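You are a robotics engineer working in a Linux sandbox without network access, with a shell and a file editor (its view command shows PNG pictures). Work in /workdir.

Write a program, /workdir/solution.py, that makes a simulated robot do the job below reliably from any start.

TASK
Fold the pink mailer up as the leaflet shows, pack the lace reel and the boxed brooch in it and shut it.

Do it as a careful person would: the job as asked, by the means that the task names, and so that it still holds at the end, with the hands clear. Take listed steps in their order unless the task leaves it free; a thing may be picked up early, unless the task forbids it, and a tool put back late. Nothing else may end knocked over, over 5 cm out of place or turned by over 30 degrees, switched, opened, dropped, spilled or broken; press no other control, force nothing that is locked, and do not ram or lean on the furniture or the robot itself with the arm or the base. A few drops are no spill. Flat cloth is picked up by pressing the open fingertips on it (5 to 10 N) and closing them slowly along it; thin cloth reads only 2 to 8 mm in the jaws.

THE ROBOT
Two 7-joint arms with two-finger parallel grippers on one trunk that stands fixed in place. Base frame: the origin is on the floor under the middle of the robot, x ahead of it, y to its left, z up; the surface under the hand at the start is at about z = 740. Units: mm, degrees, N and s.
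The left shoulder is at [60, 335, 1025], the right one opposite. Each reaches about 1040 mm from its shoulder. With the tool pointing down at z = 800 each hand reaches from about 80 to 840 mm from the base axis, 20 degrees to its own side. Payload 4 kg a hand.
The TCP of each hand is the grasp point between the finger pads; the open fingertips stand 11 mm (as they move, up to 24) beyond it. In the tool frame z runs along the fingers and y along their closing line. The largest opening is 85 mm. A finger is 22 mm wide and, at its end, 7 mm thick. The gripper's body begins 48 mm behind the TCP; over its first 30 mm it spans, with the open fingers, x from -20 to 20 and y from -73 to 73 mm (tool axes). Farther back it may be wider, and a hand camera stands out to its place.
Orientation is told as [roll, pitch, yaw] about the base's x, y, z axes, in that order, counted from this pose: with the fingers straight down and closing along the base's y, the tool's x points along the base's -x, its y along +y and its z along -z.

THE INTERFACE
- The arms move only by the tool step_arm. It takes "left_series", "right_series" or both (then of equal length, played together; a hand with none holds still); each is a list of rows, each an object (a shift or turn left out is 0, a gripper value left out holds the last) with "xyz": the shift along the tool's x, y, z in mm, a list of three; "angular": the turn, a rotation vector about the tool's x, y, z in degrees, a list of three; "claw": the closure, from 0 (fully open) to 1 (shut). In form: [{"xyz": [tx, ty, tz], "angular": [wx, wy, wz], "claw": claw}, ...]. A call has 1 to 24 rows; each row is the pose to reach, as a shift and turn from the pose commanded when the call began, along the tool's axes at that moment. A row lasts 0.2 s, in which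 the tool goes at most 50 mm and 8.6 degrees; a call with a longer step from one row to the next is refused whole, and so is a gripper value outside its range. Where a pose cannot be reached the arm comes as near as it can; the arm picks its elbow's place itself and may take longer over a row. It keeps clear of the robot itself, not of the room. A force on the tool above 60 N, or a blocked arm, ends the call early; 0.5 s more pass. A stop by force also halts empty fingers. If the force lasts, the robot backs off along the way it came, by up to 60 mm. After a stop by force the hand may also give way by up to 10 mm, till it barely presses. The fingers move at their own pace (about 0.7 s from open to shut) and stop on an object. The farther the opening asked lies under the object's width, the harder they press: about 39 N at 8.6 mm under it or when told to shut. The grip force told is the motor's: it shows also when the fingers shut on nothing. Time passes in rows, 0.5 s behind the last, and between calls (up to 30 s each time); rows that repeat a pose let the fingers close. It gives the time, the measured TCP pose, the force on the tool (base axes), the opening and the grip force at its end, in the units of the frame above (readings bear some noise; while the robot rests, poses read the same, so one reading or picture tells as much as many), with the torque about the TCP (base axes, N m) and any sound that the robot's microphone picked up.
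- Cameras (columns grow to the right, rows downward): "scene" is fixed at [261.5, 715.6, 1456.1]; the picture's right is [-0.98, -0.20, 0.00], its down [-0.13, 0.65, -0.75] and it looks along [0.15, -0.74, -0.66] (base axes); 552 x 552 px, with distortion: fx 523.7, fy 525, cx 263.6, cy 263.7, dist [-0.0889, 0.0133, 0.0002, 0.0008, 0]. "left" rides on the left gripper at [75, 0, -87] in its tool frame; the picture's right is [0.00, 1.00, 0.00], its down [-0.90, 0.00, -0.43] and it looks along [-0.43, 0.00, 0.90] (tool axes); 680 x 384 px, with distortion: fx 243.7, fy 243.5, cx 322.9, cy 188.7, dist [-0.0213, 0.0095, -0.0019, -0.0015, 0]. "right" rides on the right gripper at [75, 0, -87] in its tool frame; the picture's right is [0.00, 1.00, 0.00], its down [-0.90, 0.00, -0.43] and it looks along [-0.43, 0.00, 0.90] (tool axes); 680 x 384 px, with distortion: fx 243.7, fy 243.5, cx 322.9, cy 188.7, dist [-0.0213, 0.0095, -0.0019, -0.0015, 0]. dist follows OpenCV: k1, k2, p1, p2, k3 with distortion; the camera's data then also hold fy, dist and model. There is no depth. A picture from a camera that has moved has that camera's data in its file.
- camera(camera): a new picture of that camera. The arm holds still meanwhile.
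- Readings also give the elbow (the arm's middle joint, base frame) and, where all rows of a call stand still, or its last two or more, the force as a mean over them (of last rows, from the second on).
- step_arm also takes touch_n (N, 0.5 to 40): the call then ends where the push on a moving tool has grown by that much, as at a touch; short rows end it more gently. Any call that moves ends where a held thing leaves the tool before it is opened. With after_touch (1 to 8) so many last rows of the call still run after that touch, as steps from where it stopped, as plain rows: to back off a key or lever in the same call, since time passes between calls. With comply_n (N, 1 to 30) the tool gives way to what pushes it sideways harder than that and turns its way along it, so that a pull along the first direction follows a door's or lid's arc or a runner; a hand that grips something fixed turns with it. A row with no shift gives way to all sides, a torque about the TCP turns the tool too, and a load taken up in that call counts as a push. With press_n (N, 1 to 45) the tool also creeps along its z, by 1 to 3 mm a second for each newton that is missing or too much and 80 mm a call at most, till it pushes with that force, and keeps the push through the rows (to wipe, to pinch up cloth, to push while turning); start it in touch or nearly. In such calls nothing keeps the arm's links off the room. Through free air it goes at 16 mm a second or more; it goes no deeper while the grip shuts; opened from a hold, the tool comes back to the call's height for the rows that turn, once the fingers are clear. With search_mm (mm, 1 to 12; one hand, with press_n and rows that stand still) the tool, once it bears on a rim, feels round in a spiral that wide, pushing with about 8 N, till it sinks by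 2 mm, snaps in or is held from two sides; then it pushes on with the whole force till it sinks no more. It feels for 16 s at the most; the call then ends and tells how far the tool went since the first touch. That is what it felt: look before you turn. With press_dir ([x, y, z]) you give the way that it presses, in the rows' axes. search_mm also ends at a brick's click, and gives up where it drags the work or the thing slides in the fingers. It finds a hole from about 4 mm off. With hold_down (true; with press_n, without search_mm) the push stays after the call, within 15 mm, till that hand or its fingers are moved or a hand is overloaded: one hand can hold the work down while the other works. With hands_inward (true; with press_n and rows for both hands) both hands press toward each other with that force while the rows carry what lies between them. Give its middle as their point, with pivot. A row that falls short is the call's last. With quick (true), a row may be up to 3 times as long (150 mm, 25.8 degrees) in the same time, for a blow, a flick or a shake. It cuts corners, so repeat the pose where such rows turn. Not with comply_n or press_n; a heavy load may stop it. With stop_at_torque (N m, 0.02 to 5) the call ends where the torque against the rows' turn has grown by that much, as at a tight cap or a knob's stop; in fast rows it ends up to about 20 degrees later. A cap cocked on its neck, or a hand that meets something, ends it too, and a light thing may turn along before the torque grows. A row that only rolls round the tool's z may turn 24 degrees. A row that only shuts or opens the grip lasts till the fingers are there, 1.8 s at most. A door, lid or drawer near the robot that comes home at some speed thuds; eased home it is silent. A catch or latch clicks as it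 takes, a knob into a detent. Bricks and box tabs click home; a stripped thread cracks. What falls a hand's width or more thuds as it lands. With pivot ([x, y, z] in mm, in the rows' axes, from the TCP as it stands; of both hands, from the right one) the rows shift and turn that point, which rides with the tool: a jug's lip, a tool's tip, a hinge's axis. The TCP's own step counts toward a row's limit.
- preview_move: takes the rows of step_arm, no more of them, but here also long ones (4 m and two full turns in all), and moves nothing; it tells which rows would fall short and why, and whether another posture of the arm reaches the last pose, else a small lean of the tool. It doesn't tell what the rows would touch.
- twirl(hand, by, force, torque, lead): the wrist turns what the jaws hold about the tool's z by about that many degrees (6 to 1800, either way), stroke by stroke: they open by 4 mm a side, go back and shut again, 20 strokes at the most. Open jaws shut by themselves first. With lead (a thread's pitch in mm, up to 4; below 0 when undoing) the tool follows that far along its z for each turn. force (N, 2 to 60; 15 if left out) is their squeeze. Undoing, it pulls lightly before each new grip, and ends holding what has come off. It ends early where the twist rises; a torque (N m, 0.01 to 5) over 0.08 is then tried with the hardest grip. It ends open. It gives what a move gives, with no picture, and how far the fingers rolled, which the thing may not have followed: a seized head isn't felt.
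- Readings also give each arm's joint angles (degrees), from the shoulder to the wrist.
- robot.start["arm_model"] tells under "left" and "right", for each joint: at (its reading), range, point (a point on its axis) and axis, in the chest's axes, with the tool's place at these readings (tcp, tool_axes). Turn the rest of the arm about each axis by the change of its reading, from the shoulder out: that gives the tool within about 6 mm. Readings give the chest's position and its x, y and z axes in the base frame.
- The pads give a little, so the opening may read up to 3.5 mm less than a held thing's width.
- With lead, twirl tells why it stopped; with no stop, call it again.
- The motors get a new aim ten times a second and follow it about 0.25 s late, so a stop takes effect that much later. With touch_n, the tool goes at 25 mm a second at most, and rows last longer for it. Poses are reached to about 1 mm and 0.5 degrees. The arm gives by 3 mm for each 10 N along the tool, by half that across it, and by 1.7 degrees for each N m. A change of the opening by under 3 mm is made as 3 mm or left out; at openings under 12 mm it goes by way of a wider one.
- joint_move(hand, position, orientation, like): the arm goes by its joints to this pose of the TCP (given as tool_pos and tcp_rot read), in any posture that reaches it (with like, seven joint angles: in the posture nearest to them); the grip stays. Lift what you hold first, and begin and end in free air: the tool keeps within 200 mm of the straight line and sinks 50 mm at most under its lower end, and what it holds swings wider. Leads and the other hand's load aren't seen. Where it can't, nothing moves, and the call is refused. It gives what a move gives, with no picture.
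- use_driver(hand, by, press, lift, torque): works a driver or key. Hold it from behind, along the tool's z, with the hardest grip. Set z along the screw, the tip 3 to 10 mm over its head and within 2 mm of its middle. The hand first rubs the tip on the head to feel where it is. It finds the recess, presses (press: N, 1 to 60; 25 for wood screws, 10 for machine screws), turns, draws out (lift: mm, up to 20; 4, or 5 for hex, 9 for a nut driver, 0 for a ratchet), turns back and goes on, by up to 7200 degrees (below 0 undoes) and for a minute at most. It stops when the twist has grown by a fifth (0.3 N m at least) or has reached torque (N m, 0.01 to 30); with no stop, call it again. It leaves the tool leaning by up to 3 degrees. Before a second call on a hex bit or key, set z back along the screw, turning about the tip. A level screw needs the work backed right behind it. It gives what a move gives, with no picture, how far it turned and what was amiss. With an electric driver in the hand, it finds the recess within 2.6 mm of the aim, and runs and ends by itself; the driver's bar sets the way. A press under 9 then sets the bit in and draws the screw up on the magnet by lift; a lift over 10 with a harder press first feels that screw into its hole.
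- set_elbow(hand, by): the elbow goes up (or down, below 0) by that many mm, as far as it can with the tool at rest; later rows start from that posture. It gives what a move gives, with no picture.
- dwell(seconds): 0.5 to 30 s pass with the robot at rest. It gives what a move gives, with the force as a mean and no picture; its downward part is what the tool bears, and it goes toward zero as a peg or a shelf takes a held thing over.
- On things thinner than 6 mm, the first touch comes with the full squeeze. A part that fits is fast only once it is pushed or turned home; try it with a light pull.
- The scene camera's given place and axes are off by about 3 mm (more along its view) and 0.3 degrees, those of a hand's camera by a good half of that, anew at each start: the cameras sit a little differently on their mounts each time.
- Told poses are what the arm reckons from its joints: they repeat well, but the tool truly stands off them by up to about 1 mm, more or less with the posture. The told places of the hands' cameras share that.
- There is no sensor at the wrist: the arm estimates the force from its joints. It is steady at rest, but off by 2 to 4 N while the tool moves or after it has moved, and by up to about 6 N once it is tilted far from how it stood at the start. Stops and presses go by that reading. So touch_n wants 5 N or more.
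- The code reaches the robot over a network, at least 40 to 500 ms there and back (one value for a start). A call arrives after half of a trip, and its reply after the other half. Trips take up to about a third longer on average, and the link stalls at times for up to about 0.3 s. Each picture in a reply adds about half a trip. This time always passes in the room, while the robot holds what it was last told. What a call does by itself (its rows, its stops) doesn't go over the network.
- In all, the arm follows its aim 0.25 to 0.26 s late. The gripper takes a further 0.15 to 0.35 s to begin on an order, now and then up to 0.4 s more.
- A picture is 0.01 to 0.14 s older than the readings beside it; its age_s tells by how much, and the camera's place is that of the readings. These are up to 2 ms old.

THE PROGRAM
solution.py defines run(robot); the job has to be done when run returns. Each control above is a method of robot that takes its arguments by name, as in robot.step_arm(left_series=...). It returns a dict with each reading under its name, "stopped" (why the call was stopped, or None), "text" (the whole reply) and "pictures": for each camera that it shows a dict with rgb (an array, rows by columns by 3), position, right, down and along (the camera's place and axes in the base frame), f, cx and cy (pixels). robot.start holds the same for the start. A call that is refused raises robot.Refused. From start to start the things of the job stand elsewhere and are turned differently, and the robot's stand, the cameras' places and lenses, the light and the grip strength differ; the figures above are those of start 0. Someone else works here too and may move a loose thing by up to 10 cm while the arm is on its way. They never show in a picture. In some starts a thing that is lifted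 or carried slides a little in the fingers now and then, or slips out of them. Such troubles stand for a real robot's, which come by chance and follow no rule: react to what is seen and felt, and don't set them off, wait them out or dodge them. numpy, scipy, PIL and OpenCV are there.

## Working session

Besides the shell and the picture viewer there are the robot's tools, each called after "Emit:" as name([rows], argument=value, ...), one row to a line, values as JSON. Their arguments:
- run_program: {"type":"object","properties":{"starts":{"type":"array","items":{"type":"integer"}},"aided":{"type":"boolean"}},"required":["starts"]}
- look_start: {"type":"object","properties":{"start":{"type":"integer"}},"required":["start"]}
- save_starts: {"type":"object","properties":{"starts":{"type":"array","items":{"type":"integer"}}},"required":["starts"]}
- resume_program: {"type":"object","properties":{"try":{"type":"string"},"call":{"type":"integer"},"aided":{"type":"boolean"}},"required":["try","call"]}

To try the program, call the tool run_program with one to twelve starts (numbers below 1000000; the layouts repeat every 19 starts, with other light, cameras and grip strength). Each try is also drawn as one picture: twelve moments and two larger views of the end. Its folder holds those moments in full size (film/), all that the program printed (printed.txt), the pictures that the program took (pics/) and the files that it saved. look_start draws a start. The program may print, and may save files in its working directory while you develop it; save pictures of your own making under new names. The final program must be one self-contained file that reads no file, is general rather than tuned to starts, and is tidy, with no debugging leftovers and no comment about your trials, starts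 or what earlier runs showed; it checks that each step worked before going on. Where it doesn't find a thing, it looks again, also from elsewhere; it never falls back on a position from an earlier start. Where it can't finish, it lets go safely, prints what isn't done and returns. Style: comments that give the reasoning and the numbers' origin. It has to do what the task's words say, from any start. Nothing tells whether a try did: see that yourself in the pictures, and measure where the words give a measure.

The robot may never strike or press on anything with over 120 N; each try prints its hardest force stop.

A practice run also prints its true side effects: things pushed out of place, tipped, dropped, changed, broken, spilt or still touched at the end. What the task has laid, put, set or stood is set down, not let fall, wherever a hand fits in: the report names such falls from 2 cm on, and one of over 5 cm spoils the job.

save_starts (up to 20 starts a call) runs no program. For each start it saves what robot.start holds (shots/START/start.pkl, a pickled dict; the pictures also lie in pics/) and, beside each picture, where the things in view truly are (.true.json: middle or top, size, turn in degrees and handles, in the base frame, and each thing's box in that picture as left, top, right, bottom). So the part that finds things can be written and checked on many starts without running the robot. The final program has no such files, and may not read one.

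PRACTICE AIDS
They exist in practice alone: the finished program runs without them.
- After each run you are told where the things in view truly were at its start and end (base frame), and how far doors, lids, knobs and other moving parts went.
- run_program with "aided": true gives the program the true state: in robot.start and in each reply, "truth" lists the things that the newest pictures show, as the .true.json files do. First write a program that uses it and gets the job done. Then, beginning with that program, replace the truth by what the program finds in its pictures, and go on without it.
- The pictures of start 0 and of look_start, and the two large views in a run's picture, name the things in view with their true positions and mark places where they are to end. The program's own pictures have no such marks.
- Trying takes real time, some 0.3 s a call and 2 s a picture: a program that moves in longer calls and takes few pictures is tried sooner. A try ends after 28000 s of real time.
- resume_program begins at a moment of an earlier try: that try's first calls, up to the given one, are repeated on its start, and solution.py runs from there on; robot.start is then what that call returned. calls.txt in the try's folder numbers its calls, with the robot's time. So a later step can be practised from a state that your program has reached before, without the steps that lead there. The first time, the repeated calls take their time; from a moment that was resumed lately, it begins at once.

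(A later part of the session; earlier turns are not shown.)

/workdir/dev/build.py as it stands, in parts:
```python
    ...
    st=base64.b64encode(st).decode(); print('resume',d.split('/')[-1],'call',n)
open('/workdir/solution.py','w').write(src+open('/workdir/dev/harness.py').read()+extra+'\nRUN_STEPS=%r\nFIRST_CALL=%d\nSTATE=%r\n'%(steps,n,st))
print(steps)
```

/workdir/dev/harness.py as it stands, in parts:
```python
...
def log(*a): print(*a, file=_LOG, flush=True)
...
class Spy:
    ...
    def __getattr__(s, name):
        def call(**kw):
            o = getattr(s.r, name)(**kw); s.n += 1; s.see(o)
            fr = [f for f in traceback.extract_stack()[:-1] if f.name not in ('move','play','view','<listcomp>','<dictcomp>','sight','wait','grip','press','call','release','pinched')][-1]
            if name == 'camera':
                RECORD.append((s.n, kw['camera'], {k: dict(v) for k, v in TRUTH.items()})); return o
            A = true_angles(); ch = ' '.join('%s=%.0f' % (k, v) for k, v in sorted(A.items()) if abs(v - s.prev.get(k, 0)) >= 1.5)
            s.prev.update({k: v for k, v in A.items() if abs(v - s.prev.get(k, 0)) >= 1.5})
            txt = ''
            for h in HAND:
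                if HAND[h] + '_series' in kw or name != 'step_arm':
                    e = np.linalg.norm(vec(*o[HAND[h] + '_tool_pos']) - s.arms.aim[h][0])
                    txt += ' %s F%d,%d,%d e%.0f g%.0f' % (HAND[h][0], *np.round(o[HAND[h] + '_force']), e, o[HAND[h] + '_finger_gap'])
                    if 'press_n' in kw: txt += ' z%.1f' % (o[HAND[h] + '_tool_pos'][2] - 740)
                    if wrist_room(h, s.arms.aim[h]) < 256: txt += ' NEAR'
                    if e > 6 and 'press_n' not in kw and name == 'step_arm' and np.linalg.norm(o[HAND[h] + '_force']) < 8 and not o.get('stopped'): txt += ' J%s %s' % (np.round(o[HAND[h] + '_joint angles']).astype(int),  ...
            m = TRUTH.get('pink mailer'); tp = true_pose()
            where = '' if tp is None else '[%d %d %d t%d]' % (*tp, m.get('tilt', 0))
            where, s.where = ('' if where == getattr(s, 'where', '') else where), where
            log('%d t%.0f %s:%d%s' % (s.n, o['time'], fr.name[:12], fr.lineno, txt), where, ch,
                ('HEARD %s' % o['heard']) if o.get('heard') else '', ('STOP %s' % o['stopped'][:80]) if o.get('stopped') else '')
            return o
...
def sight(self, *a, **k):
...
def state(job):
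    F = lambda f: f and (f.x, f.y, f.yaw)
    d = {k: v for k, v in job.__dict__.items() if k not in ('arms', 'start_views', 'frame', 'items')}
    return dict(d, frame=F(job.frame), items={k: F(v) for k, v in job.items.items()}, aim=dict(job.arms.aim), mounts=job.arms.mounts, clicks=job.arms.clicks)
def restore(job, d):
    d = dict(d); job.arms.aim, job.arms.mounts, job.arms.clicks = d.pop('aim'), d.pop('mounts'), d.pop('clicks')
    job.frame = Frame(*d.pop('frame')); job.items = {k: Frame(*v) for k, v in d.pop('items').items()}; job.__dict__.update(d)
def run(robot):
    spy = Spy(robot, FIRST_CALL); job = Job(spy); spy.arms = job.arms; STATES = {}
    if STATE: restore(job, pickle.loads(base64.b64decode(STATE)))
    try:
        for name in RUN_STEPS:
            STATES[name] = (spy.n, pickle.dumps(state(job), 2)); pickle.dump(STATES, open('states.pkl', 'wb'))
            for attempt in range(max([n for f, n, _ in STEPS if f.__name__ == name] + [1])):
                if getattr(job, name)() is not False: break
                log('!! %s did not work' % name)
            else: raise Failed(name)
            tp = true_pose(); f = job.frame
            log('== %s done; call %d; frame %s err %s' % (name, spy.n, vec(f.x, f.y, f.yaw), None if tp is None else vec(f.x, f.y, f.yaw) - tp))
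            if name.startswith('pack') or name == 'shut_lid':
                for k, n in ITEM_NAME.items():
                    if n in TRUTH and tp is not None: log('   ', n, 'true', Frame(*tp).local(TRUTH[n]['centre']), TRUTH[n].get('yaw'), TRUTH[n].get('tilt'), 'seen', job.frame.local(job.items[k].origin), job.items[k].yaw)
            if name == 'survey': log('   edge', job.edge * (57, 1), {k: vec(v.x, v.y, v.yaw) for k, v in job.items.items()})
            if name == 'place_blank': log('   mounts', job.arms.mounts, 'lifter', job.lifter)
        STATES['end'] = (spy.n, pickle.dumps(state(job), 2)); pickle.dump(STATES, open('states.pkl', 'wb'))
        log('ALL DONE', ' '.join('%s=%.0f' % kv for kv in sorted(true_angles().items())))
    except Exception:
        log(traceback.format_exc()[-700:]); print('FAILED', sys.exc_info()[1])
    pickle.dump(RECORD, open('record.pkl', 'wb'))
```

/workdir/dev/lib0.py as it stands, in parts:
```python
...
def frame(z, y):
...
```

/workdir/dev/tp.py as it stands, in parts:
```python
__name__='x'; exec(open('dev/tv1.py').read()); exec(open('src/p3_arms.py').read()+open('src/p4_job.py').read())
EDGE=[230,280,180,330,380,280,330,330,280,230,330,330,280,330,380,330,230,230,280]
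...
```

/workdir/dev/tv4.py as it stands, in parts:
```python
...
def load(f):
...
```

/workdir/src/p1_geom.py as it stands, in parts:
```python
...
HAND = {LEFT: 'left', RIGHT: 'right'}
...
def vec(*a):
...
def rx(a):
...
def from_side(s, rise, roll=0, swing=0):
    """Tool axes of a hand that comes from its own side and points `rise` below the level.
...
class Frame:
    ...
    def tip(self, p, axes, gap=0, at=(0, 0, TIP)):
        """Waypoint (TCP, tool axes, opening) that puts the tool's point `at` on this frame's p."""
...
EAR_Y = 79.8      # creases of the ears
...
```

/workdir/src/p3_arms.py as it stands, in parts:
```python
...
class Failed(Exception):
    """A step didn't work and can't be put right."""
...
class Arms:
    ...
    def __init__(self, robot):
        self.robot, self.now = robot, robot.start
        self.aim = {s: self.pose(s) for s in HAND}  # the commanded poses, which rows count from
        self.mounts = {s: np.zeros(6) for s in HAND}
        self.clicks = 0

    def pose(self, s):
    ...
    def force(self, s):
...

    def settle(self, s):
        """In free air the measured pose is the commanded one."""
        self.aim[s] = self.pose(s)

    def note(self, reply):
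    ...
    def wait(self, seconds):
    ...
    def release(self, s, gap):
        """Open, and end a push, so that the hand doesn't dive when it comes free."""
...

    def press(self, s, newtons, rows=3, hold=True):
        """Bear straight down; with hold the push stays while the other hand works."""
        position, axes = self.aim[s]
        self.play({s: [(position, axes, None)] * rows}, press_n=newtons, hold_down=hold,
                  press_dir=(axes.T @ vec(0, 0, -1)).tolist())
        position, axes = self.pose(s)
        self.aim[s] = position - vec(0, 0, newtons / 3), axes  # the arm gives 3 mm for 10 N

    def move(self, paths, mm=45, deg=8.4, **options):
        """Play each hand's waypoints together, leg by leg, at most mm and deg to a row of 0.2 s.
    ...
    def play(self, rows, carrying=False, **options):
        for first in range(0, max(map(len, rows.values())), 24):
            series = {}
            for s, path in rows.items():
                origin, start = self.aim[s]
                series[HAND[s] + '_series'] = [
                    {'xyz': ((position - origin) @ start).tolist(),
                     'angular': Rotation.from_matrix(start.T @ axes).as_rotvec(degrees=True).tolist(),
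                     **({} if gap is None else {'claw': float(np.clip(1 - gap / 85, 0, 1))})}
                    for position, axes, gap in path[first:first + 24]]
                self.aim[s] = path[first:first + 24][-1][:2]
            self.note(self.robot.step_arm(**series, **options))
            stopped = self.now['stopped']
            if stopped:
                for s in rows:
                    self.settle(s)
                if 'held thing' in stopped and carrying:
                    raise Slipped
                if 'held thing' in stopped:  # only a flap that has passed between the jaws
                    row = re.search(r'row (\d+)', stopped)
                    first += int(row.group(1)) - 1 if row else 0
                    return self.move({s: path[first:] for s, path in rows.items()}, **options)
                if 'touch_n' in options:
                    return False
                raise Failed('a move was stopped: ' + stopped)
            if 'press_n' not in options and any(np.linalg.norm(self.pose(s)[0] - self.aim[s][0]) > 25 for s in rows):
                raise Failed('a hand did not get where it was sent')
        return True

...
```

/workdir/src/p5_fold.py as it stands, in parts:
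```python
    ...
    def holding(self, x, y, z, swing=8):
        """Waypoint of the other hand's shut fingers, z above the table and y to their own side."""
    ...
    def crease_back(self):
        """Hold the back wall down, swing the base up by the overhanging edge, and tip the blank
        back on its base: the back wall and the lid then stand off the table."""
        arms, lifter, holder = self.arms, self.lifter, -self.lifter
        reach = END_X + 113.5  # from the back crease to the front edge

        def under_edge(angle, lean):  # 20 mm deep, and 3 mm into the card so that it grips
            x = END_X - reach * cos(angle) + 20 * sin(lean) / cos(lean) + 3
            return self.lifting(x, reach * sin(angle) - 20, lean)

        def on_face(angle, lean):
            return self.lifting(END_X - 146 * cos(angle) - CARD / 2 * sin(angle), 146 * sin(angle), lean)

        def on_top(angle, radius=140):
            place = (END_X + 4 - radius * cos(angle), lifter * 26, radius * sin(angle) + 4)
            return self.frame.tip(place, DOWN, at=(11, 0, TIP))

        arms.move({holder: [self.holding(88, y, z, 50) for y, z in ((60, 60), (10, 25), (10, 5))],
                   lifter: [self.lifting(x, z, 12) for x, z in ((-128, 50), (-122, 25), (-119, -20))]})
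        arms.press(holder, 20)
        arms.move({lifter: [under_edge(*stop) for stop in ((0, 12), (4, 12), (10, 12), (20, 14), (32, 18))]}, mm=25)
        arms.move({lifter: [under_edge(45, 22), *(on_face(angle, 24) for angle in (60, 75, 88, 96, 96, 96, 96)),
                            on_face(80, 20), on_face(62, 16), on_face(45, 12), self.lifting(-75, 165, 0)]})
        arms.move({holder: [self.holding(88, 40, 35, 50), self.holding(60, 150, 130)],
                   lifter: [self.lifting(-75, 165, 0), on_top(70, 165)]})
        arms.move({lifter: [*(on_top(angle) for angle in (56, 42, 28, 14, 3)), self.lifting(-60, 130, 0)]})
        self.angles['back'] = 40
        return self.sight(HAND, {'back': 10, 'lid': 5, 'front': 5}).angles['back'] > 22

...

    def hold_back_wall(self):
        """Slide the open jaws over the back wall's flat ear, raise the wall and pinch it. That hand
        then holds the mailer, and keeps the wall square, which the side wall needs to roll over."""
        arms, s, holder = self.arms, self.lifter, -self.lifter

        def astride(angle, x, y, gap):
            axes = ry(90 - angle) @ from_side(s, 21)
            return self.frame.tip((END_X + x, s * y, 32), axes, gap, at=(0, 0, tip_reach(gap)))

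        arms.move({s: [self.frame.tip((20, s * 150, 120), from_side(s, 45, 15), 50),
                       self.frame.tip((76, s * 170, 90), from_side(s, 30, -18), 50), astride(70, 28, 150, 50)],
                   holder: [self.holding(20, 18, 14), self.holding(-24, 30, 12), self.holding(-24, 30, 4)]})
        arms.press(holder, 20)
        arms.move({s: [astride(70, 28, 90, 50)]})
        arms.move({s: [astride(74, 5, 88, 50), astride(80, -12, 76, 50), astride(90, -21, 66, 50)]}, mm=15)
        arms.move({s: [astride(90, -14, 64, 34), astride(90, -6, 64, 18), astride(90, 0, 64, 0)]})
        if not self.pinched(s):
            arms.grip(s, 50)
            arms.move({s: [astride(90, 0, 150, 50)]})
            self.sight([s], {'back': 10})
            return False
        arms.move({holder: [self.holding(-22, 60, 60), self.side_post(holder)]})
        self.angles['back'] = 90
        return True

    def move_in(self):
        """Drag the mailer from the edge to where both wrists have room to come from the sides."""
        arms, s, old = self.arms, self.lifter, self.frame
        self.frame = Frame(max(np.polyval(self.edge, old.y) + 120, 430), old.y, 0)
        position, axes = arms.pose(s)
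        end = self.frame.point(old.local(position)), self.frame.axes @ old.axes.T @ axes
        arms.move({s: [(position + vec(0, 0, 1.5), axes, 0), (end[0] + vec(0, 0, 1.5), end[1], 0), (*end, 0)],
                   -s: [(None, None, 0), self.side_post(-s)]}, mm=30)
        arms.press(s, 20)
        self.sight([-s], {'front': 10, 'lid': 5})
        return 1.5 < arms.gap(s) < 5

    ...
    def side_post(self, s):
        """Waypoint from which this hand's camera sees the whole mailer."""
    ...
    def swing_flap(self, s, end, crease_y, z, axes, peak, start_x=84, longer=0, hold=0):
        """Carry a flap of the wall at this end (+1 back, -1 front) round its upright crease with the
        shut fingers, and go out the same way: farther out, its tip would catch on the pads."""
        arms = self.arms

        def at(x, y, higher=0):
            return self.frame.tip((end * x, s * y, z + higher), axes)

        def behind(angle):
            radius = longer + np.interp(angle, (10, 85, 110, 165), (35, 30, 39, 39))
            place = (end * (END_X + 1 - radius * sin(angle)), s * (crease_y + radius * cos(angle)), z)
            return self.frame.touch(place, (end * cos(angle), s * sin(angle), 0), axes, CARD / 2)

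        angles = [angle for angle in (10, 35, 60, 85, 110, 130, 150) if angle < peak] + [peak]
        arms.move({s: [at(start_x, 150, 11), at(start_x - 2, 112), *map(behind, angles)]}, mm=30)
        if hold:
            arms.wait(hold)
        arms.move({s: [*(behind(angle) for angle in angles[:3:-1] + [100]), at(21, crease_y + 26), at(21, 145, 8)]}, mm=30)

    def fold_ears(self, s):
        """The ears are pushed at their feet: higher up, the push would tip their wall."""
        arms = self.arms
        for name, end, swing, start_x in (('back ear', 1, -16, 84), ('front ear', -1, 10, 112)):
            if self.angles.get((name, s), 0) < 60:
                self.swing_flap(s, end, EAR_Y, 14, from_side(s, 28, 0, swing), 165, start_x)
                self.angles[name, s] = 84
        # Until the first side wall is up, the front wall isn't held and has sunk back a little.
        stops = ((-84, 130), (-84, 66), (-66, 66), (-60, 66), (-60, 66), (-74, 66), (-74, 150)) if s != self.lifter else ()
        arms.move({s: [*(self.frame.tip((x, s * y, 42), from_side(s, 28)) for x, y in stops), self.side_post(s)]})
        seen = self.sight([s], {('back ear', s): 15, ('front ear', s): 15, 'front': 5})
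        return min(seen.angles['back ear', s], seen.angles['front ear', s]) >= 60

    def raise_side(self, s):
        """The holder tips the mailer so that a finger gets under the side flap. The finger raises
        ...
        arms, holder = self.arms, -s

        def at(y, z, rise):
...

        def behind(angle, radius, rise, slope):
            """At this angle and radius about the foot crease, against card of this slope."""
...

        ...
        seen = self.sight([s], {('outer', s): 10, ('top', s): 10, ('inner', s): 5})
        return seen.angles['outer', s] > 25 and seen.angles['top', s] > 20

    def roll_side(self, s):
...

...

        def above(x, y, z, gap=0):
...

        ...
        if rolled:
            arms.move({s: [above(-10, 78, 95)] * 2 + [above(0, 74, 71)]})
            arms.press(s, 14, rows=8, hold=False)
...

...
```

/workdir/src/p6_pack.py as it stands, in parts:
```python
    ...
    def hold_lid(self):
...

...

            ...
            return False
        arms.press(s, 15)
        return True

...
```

```bash
cd /workdir && ls runs/054_start0/film runs/054_start0/pics | tr '\n' ' '; cut -c1-170 runs/054_start7/log.txt | sed '/^Trace/,$d' | grep -v "^==" | head -110
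```

```text
runs/054_start0/film: 00_0s.png 01_14s.png 02_26s.png 03_39s.png 04_50s.png 05_63s.png 06_83s.png 07_95s.png 08_106s.png 09_121s.png 10_135s.png 11_146s.png  runs/054_start0/pics: 000_left.json 000_left.png 000_right.json 000_right.png 000_scene.json 000_scene.png 002_left.json 002_left.png 003_right.json 003_right.png 006_left.json 006_left.png 007_right.json 007_right.png 010_left.json 010_left.png 011_right.json 011_right.png 014_left.json 014_left.png 015_right.json 015_right.png 025_left.json 025_left.png 026_right.json 026_right.png 037_left.json 037_left.png 050_right.json 050_right.png 059_right.json 059_right.png 068_right.json 068_right.png 086_left.json 086_left.png 1 t1 survey:638 l F1,-1,3 e1 g85 r F0,0,0 e1 g85 [546 -148 126 t0]   
2 t17 take_posture:579 l F1,0,2 e0 g85 r F-2,0,1 e206 g85    
   edge [  0.  332.7] {'round': array([449., 215.,   0.]), 'square': array([ 515., -441.,  -11.])}
5 t24 place_blank:723 l F0,0,1 e1 g0 r F-1,-1,1 e1 g0    
8 t30 place_blank:731 l F0,2,0 e1 g0 r F0,0,0 e0 g0 [492 -117 86 t0]   
11 t33 place_blank:723 l F1,2,-1 e1 g0 r F0,0,0 e1 g0    
14 t40 place_blank:731 l F-2,1,5 e1 g0 r F2,-2,6 e4 g0 [435 -124 16 t0]   
15 t41 place_blank:731 l F-2,2,0 e0 g0 r F-1,1,0 e1 g0 [431 -126 16 t0]   
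18 t43 place_blank:723 l F2,2,1 e0 g0 r F0,-2,0 e1 g0    
21 t48 place_blank:731 l F1,1,2 e1 g0 r F0,1,1 e1 g0 [417 -106 3 t0]   
24 t52 calibrate_ca:742 l F2,-1,0 e0 g0 r F-1,1,1 e1 g0    
   mounts {1: array([ 0.2,  1. , -0.4, -0.1,  0.1, -0.1]), -1: array([-0.7,  0.5, -1.2, -0.1, -0.1, -0.1])} lifter 1
27 t57 crease_back:778 l F-1,0,1 e0 g0 r F-1,-1,1 e1 g0    
28 t58 crease_back:780 r F-5,0,18 e5 g0 z23.5    
29 t60 crease_back:781 l F-1,-2,1 e2 g0 [425 -105 3 t29] bw=29 fw=7  
30 t64 crease_back:782 l F1,0,2 e1 g0 [431 -105 3 t42] bw=41 fw=1  
31 t67 crease_back:784 l F-2,1,0 e1 g0 r F-1,0,0 e2 g0 [428 -110 3 t40] bw=40  
32 t69 crease_back:786 l F0,2,0 e1 g0 [415 -111 3 t0] bw=38  
   sight [0.  0.6 0.3] +- [0.2 0.2 0.1] n382 bw 37(38) l 1(0) fw 0(1)
35 t72 fold_front:802 l F0,1,0 e1 g0 r F-2,-2,2 e3 g0    
36 t73 fold_front:804 r F-5,-3,27 e5 g0 z23.5    
37 t75 fold_front:805 l F-4,1,1 e5 g0 [416 -111 3 t0] fw=50  
38 t76 fold_front:806 l F-5,1,1 e4 g0 [417 -110 3 t0] fw=136 lfe=-2 rfe=-2  
39 t78 fold_front:808 l F-9,7,20 e13 g0  fw=154 lfe=-48 rfe=-48  
40 t81 fold_front:809 l F-5,3,11 e6 g0 r F-2,-2,30 e10 g0  fw=160 lfe=-75 rfe=-75  
41 t85 fold_front:810 l F0,-1,2 e1 g50  fw=90 lfe=-40 rfe=-40  
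   sight [-0.4  0.8 -0.3] +- [0.4 0.4 0.1] n146 fw 98(90) bw 37(37)
43 t88 hold_back_wa:830 l F1,-1,2 e0 g50 r F-2,1,1 e3 g0 [416 -111 2 t0]   
44 t89 hold_back_wa:833 r F-5,-2,20 e4 g0 z23.6    
45 t91 hold_back_wa:834 l F-1,-2,0 e1 g50    
46 t92 hold_back_wa:835 l F5,4,1 e5 g51  bw=81 lbe=5  
47 t94 hold_back_wa:836 l F0,1,1 e1 g3  bw=90 lbe=1  
48 t95 hold_back_wa:837 l F-2,1,1 e1 g3    
49 t99 hold_back_wa:842 r F-1,1,0 e1 g0 [418 -112 3 t0]   
50 t101 move_in:852 l F1,-2,3 e1 g3 r F-2,0,0 e2 g0 [454 -112 0 t0]   
51 t102 move_in:854 l F0,1,20 e0 g3 z40.7 [454 -112 0 t1]   
   sight [-1.3  1.5 -0.1] +- [0.4 0.5 0.2] n111 fw 92(90) l 3(0)
53 t106 swing_flap:878 r F-9,-33,3 e17 g0 [443 -82 -13 t0] bw=86 lbe=16 rbe=97  
54 t108 swing_flap:881 r F-2,1,1 e2 g0 [450 -112 -1 t0] bw=89 lbe=2 rbe=51  
55 t112 swing_flap:878 r F-1,-1,4 e2 g0 [458 -111 1 t0] fw=80 lbe=-1 rbe=93 rfe=167  
56 t114 swing_flap:881 r F-2,1,1 e2 g0  rbe=51 rfe=86  
57 t118 fold_ears:892 r F-2,1,0 e2 g0  fw=89  
   sight [-1.2  0.5 -0.1] +- [0.4 0.4 0.2] n173 rbe 82(51) rfe 84(86) fw 91(89)
59 t120 raise_side:914 l F2,-3,5 e3 g3 r F-2,0,1 e2 g0 [456 -109 1 t7] low=3 lwt=4  
60 t121 raise_side:915 r F-3,1,0 e2 g0 [456 -109 1 t8]   
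61 t122 raise_side:916 l F1,3,19 e5 g3 [456 -110 0 t0] low=1 lwt=1 riw=8 row=5 rwt=10  
62 t123 raise_side:917 l F0,4,21 e5 g3 z39.6    
63 t127 raise_side:918 r F-2,-2,2 e3 g0  row=0  
64 t130 raise_side:921 r F-1,0,1 e2 g0  riw=-0 rwt=37  
   sight [-0.9  2.6 -0. ] +- [0.4 0.5 0.2] n134 row 2(0) rwt 9(37) riw 26(-0)
66 t134 roll_side:939 r F0,1,1 e2 g50    
67 t135 roll_side:940 r F-3,-1,2 e2 g50 [455 -109 -1 t0] lbe=2 rbe=84 rfe=90 riw=9 row=2 rwt=137  
68 t138 roll_side:941 r F0,3,3 e2 g36 [456 -109 -1 t0] rbe=90 rfe=105 row=-0 rwt=148  
69 t140 roll_side:942 r F1,5,11 e6 g4 [456 -110 -1 t0] fw=85 rfe=100  
70 t141 roll_side:944 r F2,1,-1 e2 g30 [456 -113 0 t0] rbe=51 rfe=86 riw=1  
!! first_roll did not work
71 t143 roll_side:939 r F-2,0,1 e1 g50 [458 -114 1 t0] lbe=-1 riw=-3 rwt=40  
72 t146 roll_side:940 r F-2,1,2 e2 g50 [457 -109 0 t0] lbe=1 rbe=84 rfe=89 riw=6 rwt=141  
73 t148 roll_side:941 r F1,2,3 e2 g35  rbe=90 rfe=101 rwt=150  
74 t150 roll_side:942 r F-1,5,9 e4 g4  fw=82 rbe=92 rfe=98 rwt=152  
75 t151 roll_side:944 r F0,0,-2 e2 g30 [457 -112 0 t0] rbe=51 rfe=86 riw=1  
!! first_roll did not work
76 t154 roll_side:939 r F0,1,1 e1 g50 [458 -113 1 t0] lbe=-1 riw=-1 rwt=68  
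77 t156 roll_side:940 r F-3,2,2 e2 g50 [457 -112 0 t0] fw=81 rbe=85 rfe=90 riw=6 rwt=143  
78 t158 roll_side:941 r F2,2,3 e2 g34 [458 -112 1 t0] rbe=91 rfe=102 rwt=151  
79 t160 roll_side:942 r F2,6,4 e3 g5 [458 -112 0 t0] rfe=100 rwt=154  
80 t162 roll_side:944 r F1,0,-1 e4 g30 [457 -112 0 t0] rbe=51 rfe=86 riw=1  
!! first_roll did not work
```

View /workdir/runs/054_start0/film.png

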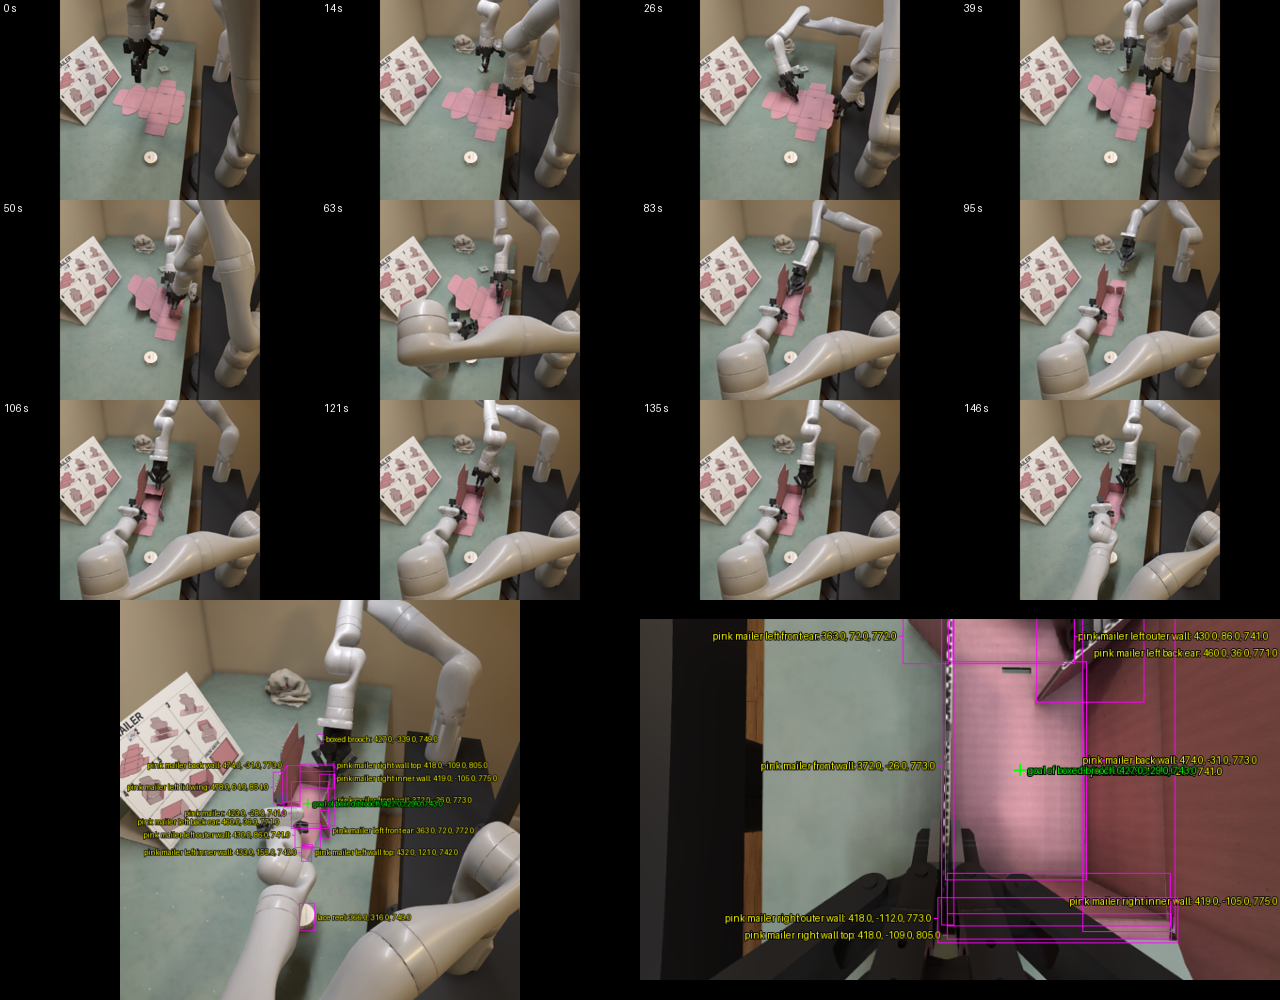

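```bash
cd /workdir
python - <<'E'
def sub(f,*pairs):
    s=open(f).read()
    for a,b in zip(pairs[::2],pairs[1::2]):
        assert a in s,(f,a); s=s.replace(a,b)
    open(f,'w').write(s)
open('dev/sub.py','w').write('''def sub(f,*pairs):
    f='/workdir/'+f; s=open(f).read()
    for a,b in zip(pairs[::2],pairs[1::2]):
        assert a in s,(f,a); s=s.replace(a,b)
    open(f,'w').write(s)
''')
sub('src/p3_arms.py',
"""        self.mounts = {s: np.zeros(6) for s in HAND}
""","""        self.strained = set()  # hands whose commanded pose is only estimated, after a push
        self.mounts = {s: np.zeros(6) for s in HAND}
""",
'''    def settle(self, s):
        """In free air the measured pose is the commanded one."""
        self.aim[s] = self.pose(s)
''','''    def load(self, s):
        return np.linalg.norm(self.force(s))

    def miss(self, s):
        return np.linalg.norm(self.pose(s)[0] - self.aim[s][0])

    def settle(self, s):
        """In free air, and after a stop, the measured pose is the commanded one."""
        self.aim[s] = self.pose(s)
        self.strained.discard(s)
''',
'''    def press(self, s, newtons, rows=3, hold=True):
        """Bear straight down; with hold the push stays while the other hand works."""
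        position, axes = self.aim[s]
        self.play({s: [(position, axes, None)] * rows}, press_n=newtons, hold_down=hold,
                  press_dir=(axes.T @ vec(0, 0, -1)).tolist())
        position, axes = self.pose(s)
        self.aim[s] = position - vec(0, 0, newtons / 3), axes  # the arm gives 3 mm for 10 N
''','''    def press(self, s, newtons, rows=3, hold=True, turn=np.eye(3)):
        """Bear straight down; with hold the push stays while the other hand works."""
        position, axes = self.aim[s]
        self.play({s: [(position, turn @ axes, None)] * rows}, press_n=newtons, hold_down=hold,
                  press_dir=(axes.T @ vec(0, 0, -1)).tolist())
        self.settle(s)
        self.strained.add(s)
        if hold:  # the arm gives 3 mm for 10 N
            self.aim[s] = self.aim[s][0] - 0.3 * self.force(s) * (0.5, 0.5, 1), turn @ axes
''',
"""            if 'press_n' not in options and any(np.linalg.norm(self.pose(s)[0] - self.aim[s][0]) > 25 for s in rows):
                raise Failed('a hand did not get where it was sent')
""","""            for s in rows:
                if self.load(s) < 6 and self.miss(s) > 25 and 'press_n' not in options:
                    raise Failed('a hand did not get where it was sent')
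                if self.load(s) < 6 and s in self.strained:
                    self.settle(s)
""")
sub('src/p5_fold.py',
"""        arms.move({holder: [self.holding(-22, 60, 60), self.side_post(holder)]})
""","""        arms.move({holder: [self.holding(-22, 60, 60), self.frame.tip((20, holder * 150, 130), from_side(holder, 45, 45, 8))]})
""",
'''    def hold_back_wall(self):''','''    def bear_down(self, s, newtons=20):
        """Press the mailer on the table by a pinched wall. The push tips the hand up by a degree,
        which would lift the far side, so the hand dips against that."""
        self.arms.press(s, newtons, turn=rx(s * newtons / 18))

    def hold_back_wall(self):''',
"""        arms.press(s, 20)
        self.sight([-s], {'front': 10, 'lid': 5})""","""        self.bear_down(s)
        self.sight([-s], {'front': 10, 'lid': 5})""",
"""        arms.press(holder, 20)
        arms.move({s: [behind(*stop)""","""        self.bear_down(holder)
        arms.move({s: [behind(*stop)""",
"""        arms.press(s, 20)
        arms.release(-s, 30)""","""        self.bear_down(s)
        arms.release(-s, 30)""",
'''        shut fingers, and go out the same way: farther out, its tip would catch on the pads."""''',
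'''        shut fingers, and go out the same way: farther out, its tip would catch on the pads.
        A crease yields to 5 N, so more than that at the peak tells that the fingers got stuck."""''',
"""        if hold:
            arms.wait(hold)
""","""        free = arms.load(s) < 14
        if hold:
            arms.wait(hold)
""",
"""at(21, 145, 8)]}, mm=30)
""","""at(21, 145, 8)]}, mm=30)
        return free
""",
"""                self.swing_flap(s, end, EAR_Y, 14, from_side(s, 28, 0, swing), 165, start_x)
                self.angles[name, s] = 84
""","""                free = self.swing_flap(s, end, EAR_Y, 16.5, from_side(s, 28, 0, swing), 165, start_x)
                self.angles[name, s] = 84 if free else 45
                if not free:
                    break
""",
"""        seen = self.sight([s], {('back ear', s): 15, ('front ear', s): 15, 'front': 5})
        return min(seen.angles['back ear', s], seen.angles['front ear', s]) >= 60
""","""        ears = [(name, s) for name in ('back ear', 'front ear')]
        seen = self.sight([s], {ear: 15 for ear in ears if self.angles[ear] > 60})
        return all(seen.angles[ear] >= 60 for ear in ears)
""",
"[above(-10, 78, 95)] * 2 + [above(0, 74, 71)]","[above(-10, 78, 95)] * 2 + [above(0, 78, 72)]")
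sub('src/p6_pack.py',
"""        arms.press(s, 15)
        return True""","""        self.bear_down(s, 15)
        return True""",
"""        arms.press(s, 15)
        self.angles['wing', s] = 175""","""        self.bear_down(s, 15)
        self.angles['wing', s] = 175""")
sub('dev/harness.py',"if getattr(job, name)() is not False: break","if getattr(job, name)(): break",
"aim=dict(job.arms.aim),","aim=dict(job.arms.aim), strained=set(job.arms.strained),",
"    d = dict(d); job.arms.aim,","    d = dict(d); job.arms.strained = d.pop('strained', set(HAND)); job.arms.aim,",
"'release','pinched')","'release','pinched','bear_down')")
E
python dev/build.py first_ears..clear_hands 054_start7
```

```text
resume 054_start7 call 52
['first_ears', 'first_raise', 'first_roll', 'change_hands', 'second_ears', 'second_raise', 'second_roll', 'let_go_of_box', 'pack_reel', 'pack_brooch', 'hold_lid', 'hold_wing', 'fold_wing', 'shut_lid', 'clear_hands']
```

Emit:
resume_program(try="054_start7", call=52, aided=true)

```text
start 7: the program ran to its end; ended at 152 s after 27 calls; force stops 0; side effects: mailer back is still touched; mailer left back ear is still touched; picture: runs/055_start7/film.png
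truly, at the start (base frame, mm): pink mailer middle [546.0, -148.0, 741.0], turned 36.0 degrees; lace reel middle [450.0, 214.0, 749.0], turned 71.0 degrees; pink mailer inside top [544.0, -145.0, 743.0], turned 36.0 degrees; boxed brooch middle [515.0, -442.0, 749.0], turned 169.0 degrees; pink mailer left front ear middle [512.0, -274.0, 741.0], turned to -0.0 degrees (shut 90.0, open 0.0); pink mailer left inner wall middle [398.0, -257.0, 741.0], turned to -0.0 degrees (shut 90.0, open 0.0); pink mailer tuck flap middle [402.0, 47.0, 741.0], turned to -0.0 degrees (shut 90.0, open 0.0); pink mailer right lid wing middle [525.0, 41.0, 741.0], turned to 0.0 degrees (shut 90.0, open 0.0); pink mailer left wall top middle [425.0, -237.0, 741.0], turned to -0.0 degrees (shut 90.0, open 0.0); pink mailer lid middle [448.0, -15.0, 741.0], turned to -0.0 degrees (shut 90.0, open 0.0); pink mailer left outer wall middle [454.0, -216.0, 741.0], turned to -0.0 degrees (shut 90.0, open 0.0); pink mailer right back ear middle [580.0, -21.0, 741.0], turned to 0.0 degrees (shut 90.0, open 0.0); pink mailer back wall middle [497.0, -81.0, 741.0], turned to -0.0 degrees (shut 90.0, open 0.0); pink mailer left lid wing middle [372.0, -72.0, 741.0], turned to 0.0 degrees (shut 90.0, open 0.0); pink mailer front wall middle [595.0, -214.0, 741.0], turned to 0.0 degrees (shut 90.0, open 0.0); pink mailer left back ear middle [415.0, -143.0, 741.0], turned to 0.0 degrees (shut 90.0, open 0.0)
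truly, at the end (base frame, mm): pink mailer middle [456.0, -110.0, 742.0], turned -91.0 degrees; lace reel middle [450.0, 214.0, 749.0], turned 71.0 degrees; pink mailer inside top [460.0, -111.0, 743.0], turned -91.0 degrees; boxed brooch middle [515.0, -442.0, 749.0], turned 169.0 degrees; pink mailer left back ear middle [509.0, -9.0, 771.0], turned to 0.1 degrees (shut 90.0, open 0.0); pink mailer left outer wall middle [458.0, 4.0, 742.0], turned to 0.8 degrees (shut 90.0, open 0.0); pink mailer left lid wing middle [506.0, -16.0, 854.0], turned to 0.1 degrees (shut 90.0, open 0.0); pink mailer left wall top middle [458.0, 39.0, 742.0], turned to 1.3 degrees (shut 90.0, open 0.0); pink mailer back wall middle [507.0, -111.0, 773.0], turned to 91.2 degrees (shut 90.0, open 0.0); pink mailer right inner wall middle [454.0, -287.0, 764.0], turned to -0.3 degrees (shut 90.0, open 0.0); pink mailer left inner wall middle [459.0, 73.0, 744.0], turned to 1.0 degrees (shut 90.0, open 0.0); pink mailer left front ear middle [392.0, -11.0, 771.0], turned to -35.7 degrees (shut 90.0, open 0.0); pink mailer lid middle [505.0, -111.0, 854.0], turned to 0.5 degrees (shut 90.0, open 0.0); pink mailer front wall middle [403.0, -110.0, 773.0], turned to 87.7 degrees (shut 90.0, open 0.0); pink mailer right wall top middle [454.0, -260.0, 744.0], turned to 37.5 degrees (shut 90.0, open 0.0); pink mailer right lid wing middle [504.0, -206.0, 854.0], turned to 0.1 degrees (shut 90.0, open 0.0)
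truly, parts that move: pink mailer left front ear turns from 90 (shut) to 0 (open) degrees: -0 at the start, -75.3 to 0.1 on the way, -35.7 at the end; pink mailer left inner wall turns from 90 (shut) to 0 (open) degrees: -0 at the start, -0 to 1.1 on the way, 1 at the end; pink mailer tuck flap turns from 90 (shut) to 0 (open) degrees: -0 at the start, -0 to -0 on the way, 0 at the end; pink mailer right lid wing turns from 90 (shut) to 0 (open) degrees: 0 at the start, 0 to 0.2 on the way, 0.1 at the end; pink mailer left wall top turns from 90 (shut) to 0 (open) degrees: -0 at the start, -0 to 4.6 on the way, 1.3 at the end; pink mailer lid turns from 90 (shut) to 0 (open) degrees: -0 at the start, -0 to 0.6 on the way, 0.5 at the end; pink mailer left outer wall turns from 90 (shut) to 0 (open) degrees: -0 at the start, -0.1 to 2.9 on the way, 0.8 at the end; pink mailer right back ear turns from 90 (shut) to 0 (open) degrees: 0 at the start, 0 to 162.2 on the way, 69.9 at the end
FAILED first_raise
```

```bash
cd /workdir && cat > dev/L <<'E'
#!/bin/bash
# L [run prefix] [first line]
d=$(ls -d /workdir/runs/${1}* | tail -1); echo $d; sed '/^  File/d;/^    [~^]/d' $d/log.txt | grep -v "^== " | cut -c1-190 | tail -n +${2:-1}
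E
dev/L
```

```text
/workdir/runs/055_start7
53 t106 swing_flap:897 r F-2,0,1 e3 g0 [453 -112 0 t0] bw=90 fw=90 lfe=-40 rbe=162 rfe=-40  
54 t108 swing_flap:901 r F-2,0,1 e1 g0 [454 -112 0 t0] rbe=83  
55 t112 swing_flap:897 r F-2,0,2 e1 g0 [456 -110 0 t0] fw=80 rbe=93 rfe=160  
56 t114 swing_flap:901 r F-3,2,1 e1 g0 [458 -112 1 t0] rbe=68 rfe=83  
57 t118 fold_ears:915 r F-2,2,0 e0 g0 [457 -112 1 t0] fw=88 lfe=-36  
   sight [-0.5  1.   0. ] +- [0.4 0.4 0.2] n147 rbe 82(68) rfe 84(83)
59 t120 raise_side:938 l F1,-3,3 e3 g3 r F-1,0,1 e1 g0 [456 -109 1 t8] low=3 lwt=4  
60 t120 raise_side:939 r F-2,-1,1 e1 g0    
61 t122 raise_side:940 l F2,2,12 e5 g3 [457 -111 0 t1] low=1 lwt=1 riw=6 row=8 rwt=7  
62 t123 raise_side:941 l F2,4,20 e5 g3 z40.3 [457 -111 0 t0]   
63 t126 raise_side:942 r F-1,-1,2 e1 g0 [456 -111 0 t0] row=-0  
64 t129 raise_side:945 r F-2,2,1 e1 g0  riw=-1 rwt=36  
   sight [-0.8  2.8 -0.2] +- [0.4 0.6 0.2] n127 row 2(-0) rwt 12(36) riw 22(-1)
!! first_raise did not work
66 t131 raise_side:938 l F0,-3,6 e2 g3 r F-3,0,0 e0 g0 [456 -109 0 t8] low=3 lwt=5  
67 t132 raise_side:939 r F-2,-1,1 e0 g0    
68 t133 raise_side:940 l F0,4,18 e5 g3 [456 -111 0 t0] low=1 lwt=1  
69 t134 raise_side:941 l F2,4,20 e5 g3 z39.6    
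70 t138 raise_side:942 r F-1,0,0 e1 g0 [456 -111 -1 t0]   
71 t140 raise_side:945 r F-1,2,0 e1 g0    
   sight [-0.7  3.4  0.5] +- [0.4 0.6 0.1] n131 row 2(-0) rwt 11(37) riw 23(-0)
!! first_raise did not work
73 t142 raise_side:938 l F1,-2,4 e2 g3 r F-2,0,0 e1 g0 [456 -109 0 t8] low=3 lwt=4  
74 t143 raise_side:939 r F-1,-1,0 e0 g0    
75 t144 raise_side:940 l F0,2,12 e5 g3 [456 -110 -1 t0] low=1 lwt=1  
76 t145 raise_side:941 l F-1,4,20 e5 g3 z39.5    
77 t149 raise_side:942 r F-1,0,1 e1 g0  bw=91 rbe=70  
78 t152 raise_side:945 r F-1,0,0 e1 g0  rwt=38  
   sight [-0.6  2.5  0.3] +- [0.4 0.6 0.1] n127 row 2(-0) rwt 11(38) riw 25(-0)
!! first_raise did not work
Traceback (most recent call last):
<run_path>.Failed: first_raise
```

```bash
cd /workdir
python - <<'E'
exec(open('dev/sub.py').read())
sub('src/p5_fold.py',
'''    def fold_ears(self, s):
        """The ears are pushed at their feet: higher up, the push would tip their wall."""
        arms = self.arms
''','''    def poking(self, s, x):
        """Waypoints that push the ear at x in to 100 degrees. It then rests at the top of its
        friction's range; under 75 degrees its foot would stand on the side wall and lock it."""
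        return [self.frame.tip((x, s * y, z), from_side(s, 28)) for y, z in ((135, 22), (100, 17), (81, 17), (135, 22))]

    def fold_ears(self, s):
        """The ears are pushed at their feet: higher up, the push would tip their wall."""
        arms = self.arms
''',
"from_side(s, 28, 0, swing), 165, start_x)","from_side(s, 28, 0, swing), 165, start_x, hold=0.5)",
"""        # Until the first side wall is up, the front wall isn't held and has sunk back a little.
""","""        # The hand has brushed the back ear while at the front one. And until the first side wall
        # is up, the front wall isn't held and has sunk back a little.
""",
"arms.move({s: [*(self.frame.tip((x, s * y, 42), from_side(s, 28)) for x, y in stops), self.side_post(s)]})",
"arms.move({s: [*self.poking(s, 20), *(self.frame.tip((x, s * y, 42), from_side(s, 28)) for x, y in stops), self.side_post(s)]})",
"""        return seen.angles['outer', s] > 25 and seen.angles['top', s] > 20
""","""        if seen.angles['outer', s] < 15:
            arms.move({s: [self.frame.tip((0, s * 140, 60), from_side(s, 28)), *self.poking(s, 20), *self.poking(s, -20),
                           self.frame.tip((0, s * 140, 60), from_side(s, 28)), self.side_post(s)]})
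        return seen.angles['outer', s] > 25 and seen.angles['top', s] > 20
""")
E
python dev/build.py first_ears..clear_hands 054_start7
```

```text
resume 054_start7 call 52
['first_ears', 'first_raise', 'first_roll', 'change_hands', 'second_ears', 'second_raise', 'second_roll', 'let_go_of_box', 'pack_reel', 'pack_brooch', 'hold_lid', 'hold_wing', 'fold_wing', 'shut_lid', 'clear_hands']
```

Emit:
resume_program(try="054_start7", call=52, aided=true)

```text
start 7: the program ran to its end; ended at 295 s after 108 calls; force stops 1, the hardest at 64 N; side effects: mailer lid is still touched; picture: runs/056_start7/film.png
truly, at the start (base frame, mm): pink mailer middle [546.0, -148.0, 741.0], turned 36.0 degrees; lace reel middle [450.0, 214.0, 749.0], turned 71.0 degrees; pink mailer inside top [544.0, -145.0, 743.0], turned 36.0 degrees; boxed brooch middle [515.0, -442.0, 749.0], turned 169.0 degrees; pink mailer left front ear middle [512.0, -274.0, 741.0], turned to -0.0 degrees (shut 90.0, open 0.0); pink mailer left inner wall middle [398.0, -257.0, 741.0], turned to -0.0 degrees (shut 90.0, open 0.0); pink mailer tuck flap middle [402.0, 47.0, 741.0], turned to -0.0 degrees (shut 90.0, open 0.0); pink mailer right lid wing middle [525.0, 41.0, 741.0], turned to 0.0 degrees (shut 90.0, open 0.0); pink mailer left wall top middle [425.0, -237.0, 741.0], turned to -0.0 degrees (shut 90.0, open 0.0); pink mailer lid middle [448.0, -15.0, 741.0], turned to -0.0 degrees (shut 90.0, open 0.0); pink mailer left outer wall middle [454.0, -216.0, 741.0], turned to -0.0 degrees (shut 90.0, open 0.0); pink mailer right back ear middle [580.0, -21.0, 741.0], turned to 0.0 degrees (shut 90.0, open 0.0); pink mailer back wall middle [497.0, -81.0, 741.0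], turned to -0.0 degrees (shut 90.0, open 0.0); pink mailer left lid wing middle [372.0, -72.0, 741.0], turned to 0.0 degrees (shut 90.0, open 0.0); pink mailer front wall middle [595.0, -214.0, 741.0], turned to 0.0 degrees (shut 90.0, open 0.0); pink mailer left back ear middle [415.0, -143.0, 741.0], turned to 0.0 degrees (shut 90.0, open 0.0)
truly, at the end (base frame, mm): pink mailer middle [455.0, -109.0, 741.0], turned -92.0 degrees; lace reel middle [473.0, -79.0, 752.0], turned 69.0 degrees; pink mailer inside top [459.0, -109.0, 743.0], turned -92.0 degrees; boxed brooch middle [444.0, -141.0, 752.0], turned 178.0 degrees; pink mailer lid middle [463.0, -109.0, 831.0], turned to 58.1 degrees (shut 90.0, open 0.0); pink mailer tuck flap middle [396.0, -107.0, 844.0], turned to 57.7 degrees (shut 90.0, open 0.0); pink mailer right wall top middle [452.0, -189.0, 805.0], turned to 88.4 degrees (shut 90.0, open 0.0); pink mailer left wall top middle [458.0, -29.0, 805.0], turned to 88.3 degrees (shut 90.0, open 0.0); pink mailer right inner wall middle [452.0, -185.0, 774.0], turned to 91.0 degrees (shut 90.0, open 0.0); pink mailer left lid wing middle [454.0, -42.0, 811.0], turned to 103.3 degrees (shut 90.0, open 0.0); pink mailer front wall middle [403.0, -107.0, 773.0], turned to 89.1 degrees (shut 90.0, open 0.0); pink mailer right outer wall middle [452.0, -193.0, 773.0], turned to 89.6 degrees (shut 90.0, open 0.0); pink mailer back wall middle [506.0, -111.0, 773.0], turned to 90.4 degrees (shut 90.0, open 0.0); pink mailer right front ear middle [422.0, -188.0, 772.0], turned to 89.4 degrees (shut 90.0, open 0.0); pink mailer left outer wall middle [458.0, -26.0, 773.0], turned to 89.6 degrees (shut 90.0, open 0.0); pink mailer right back ear middle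 [480.0, -190.0, 771.0], turned to 89.4 degrees (shut 90.0, open 0.0)
truly, parts that move: pink mailer left front ear turns from 90 (shut) to 0 (open) degrees: -0 at the start, -39.7 to 166.5 on the way, 89.4 at the end; pink mailer left inner wall turns from 90 (shut) to 0 (open) degrees: -0 at the start, -0 to 109.9 on the way, 89.5 at the end; pink mailer tuck flap turns from 90 (shut) to 0 (open) degrees: -0 at the start, -0 to 103.7 on the way, 57.7 at the end; pink mailer right lid wing turns from 90 (shut) to 0 (open) degrees: 0 at the start, -0.6 to 166.8 on the way, 91.3 at the end; pink mailer left wall top turns from 90 (shut) to 0 (open) degrees: -0 at the start, -0 to 99.2 on the way, 88.3 at the end; pink mailer lid turns from 90 (shut) to 0 (open) degrees: -0 at the start, -0 to 59.6 on the way, 58.1 at the end; pink mailer left outer wall turns from 90 (shut) to 0 (open) degrees: -0 at the start, -0 to 90.4 on the way, 89.6 at the end; pink mailer right back ear turns from 90 (shut) to 0 (open) degrees: 0 at the start, 0 to 162.2 on the way, 89.4 at the end
FAILED a move was stopped: stopped in row 4 (right hand): the force on the tool passed its limit at 64 N (the readings are from after the stop); the commanded pose is now the measured one
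```

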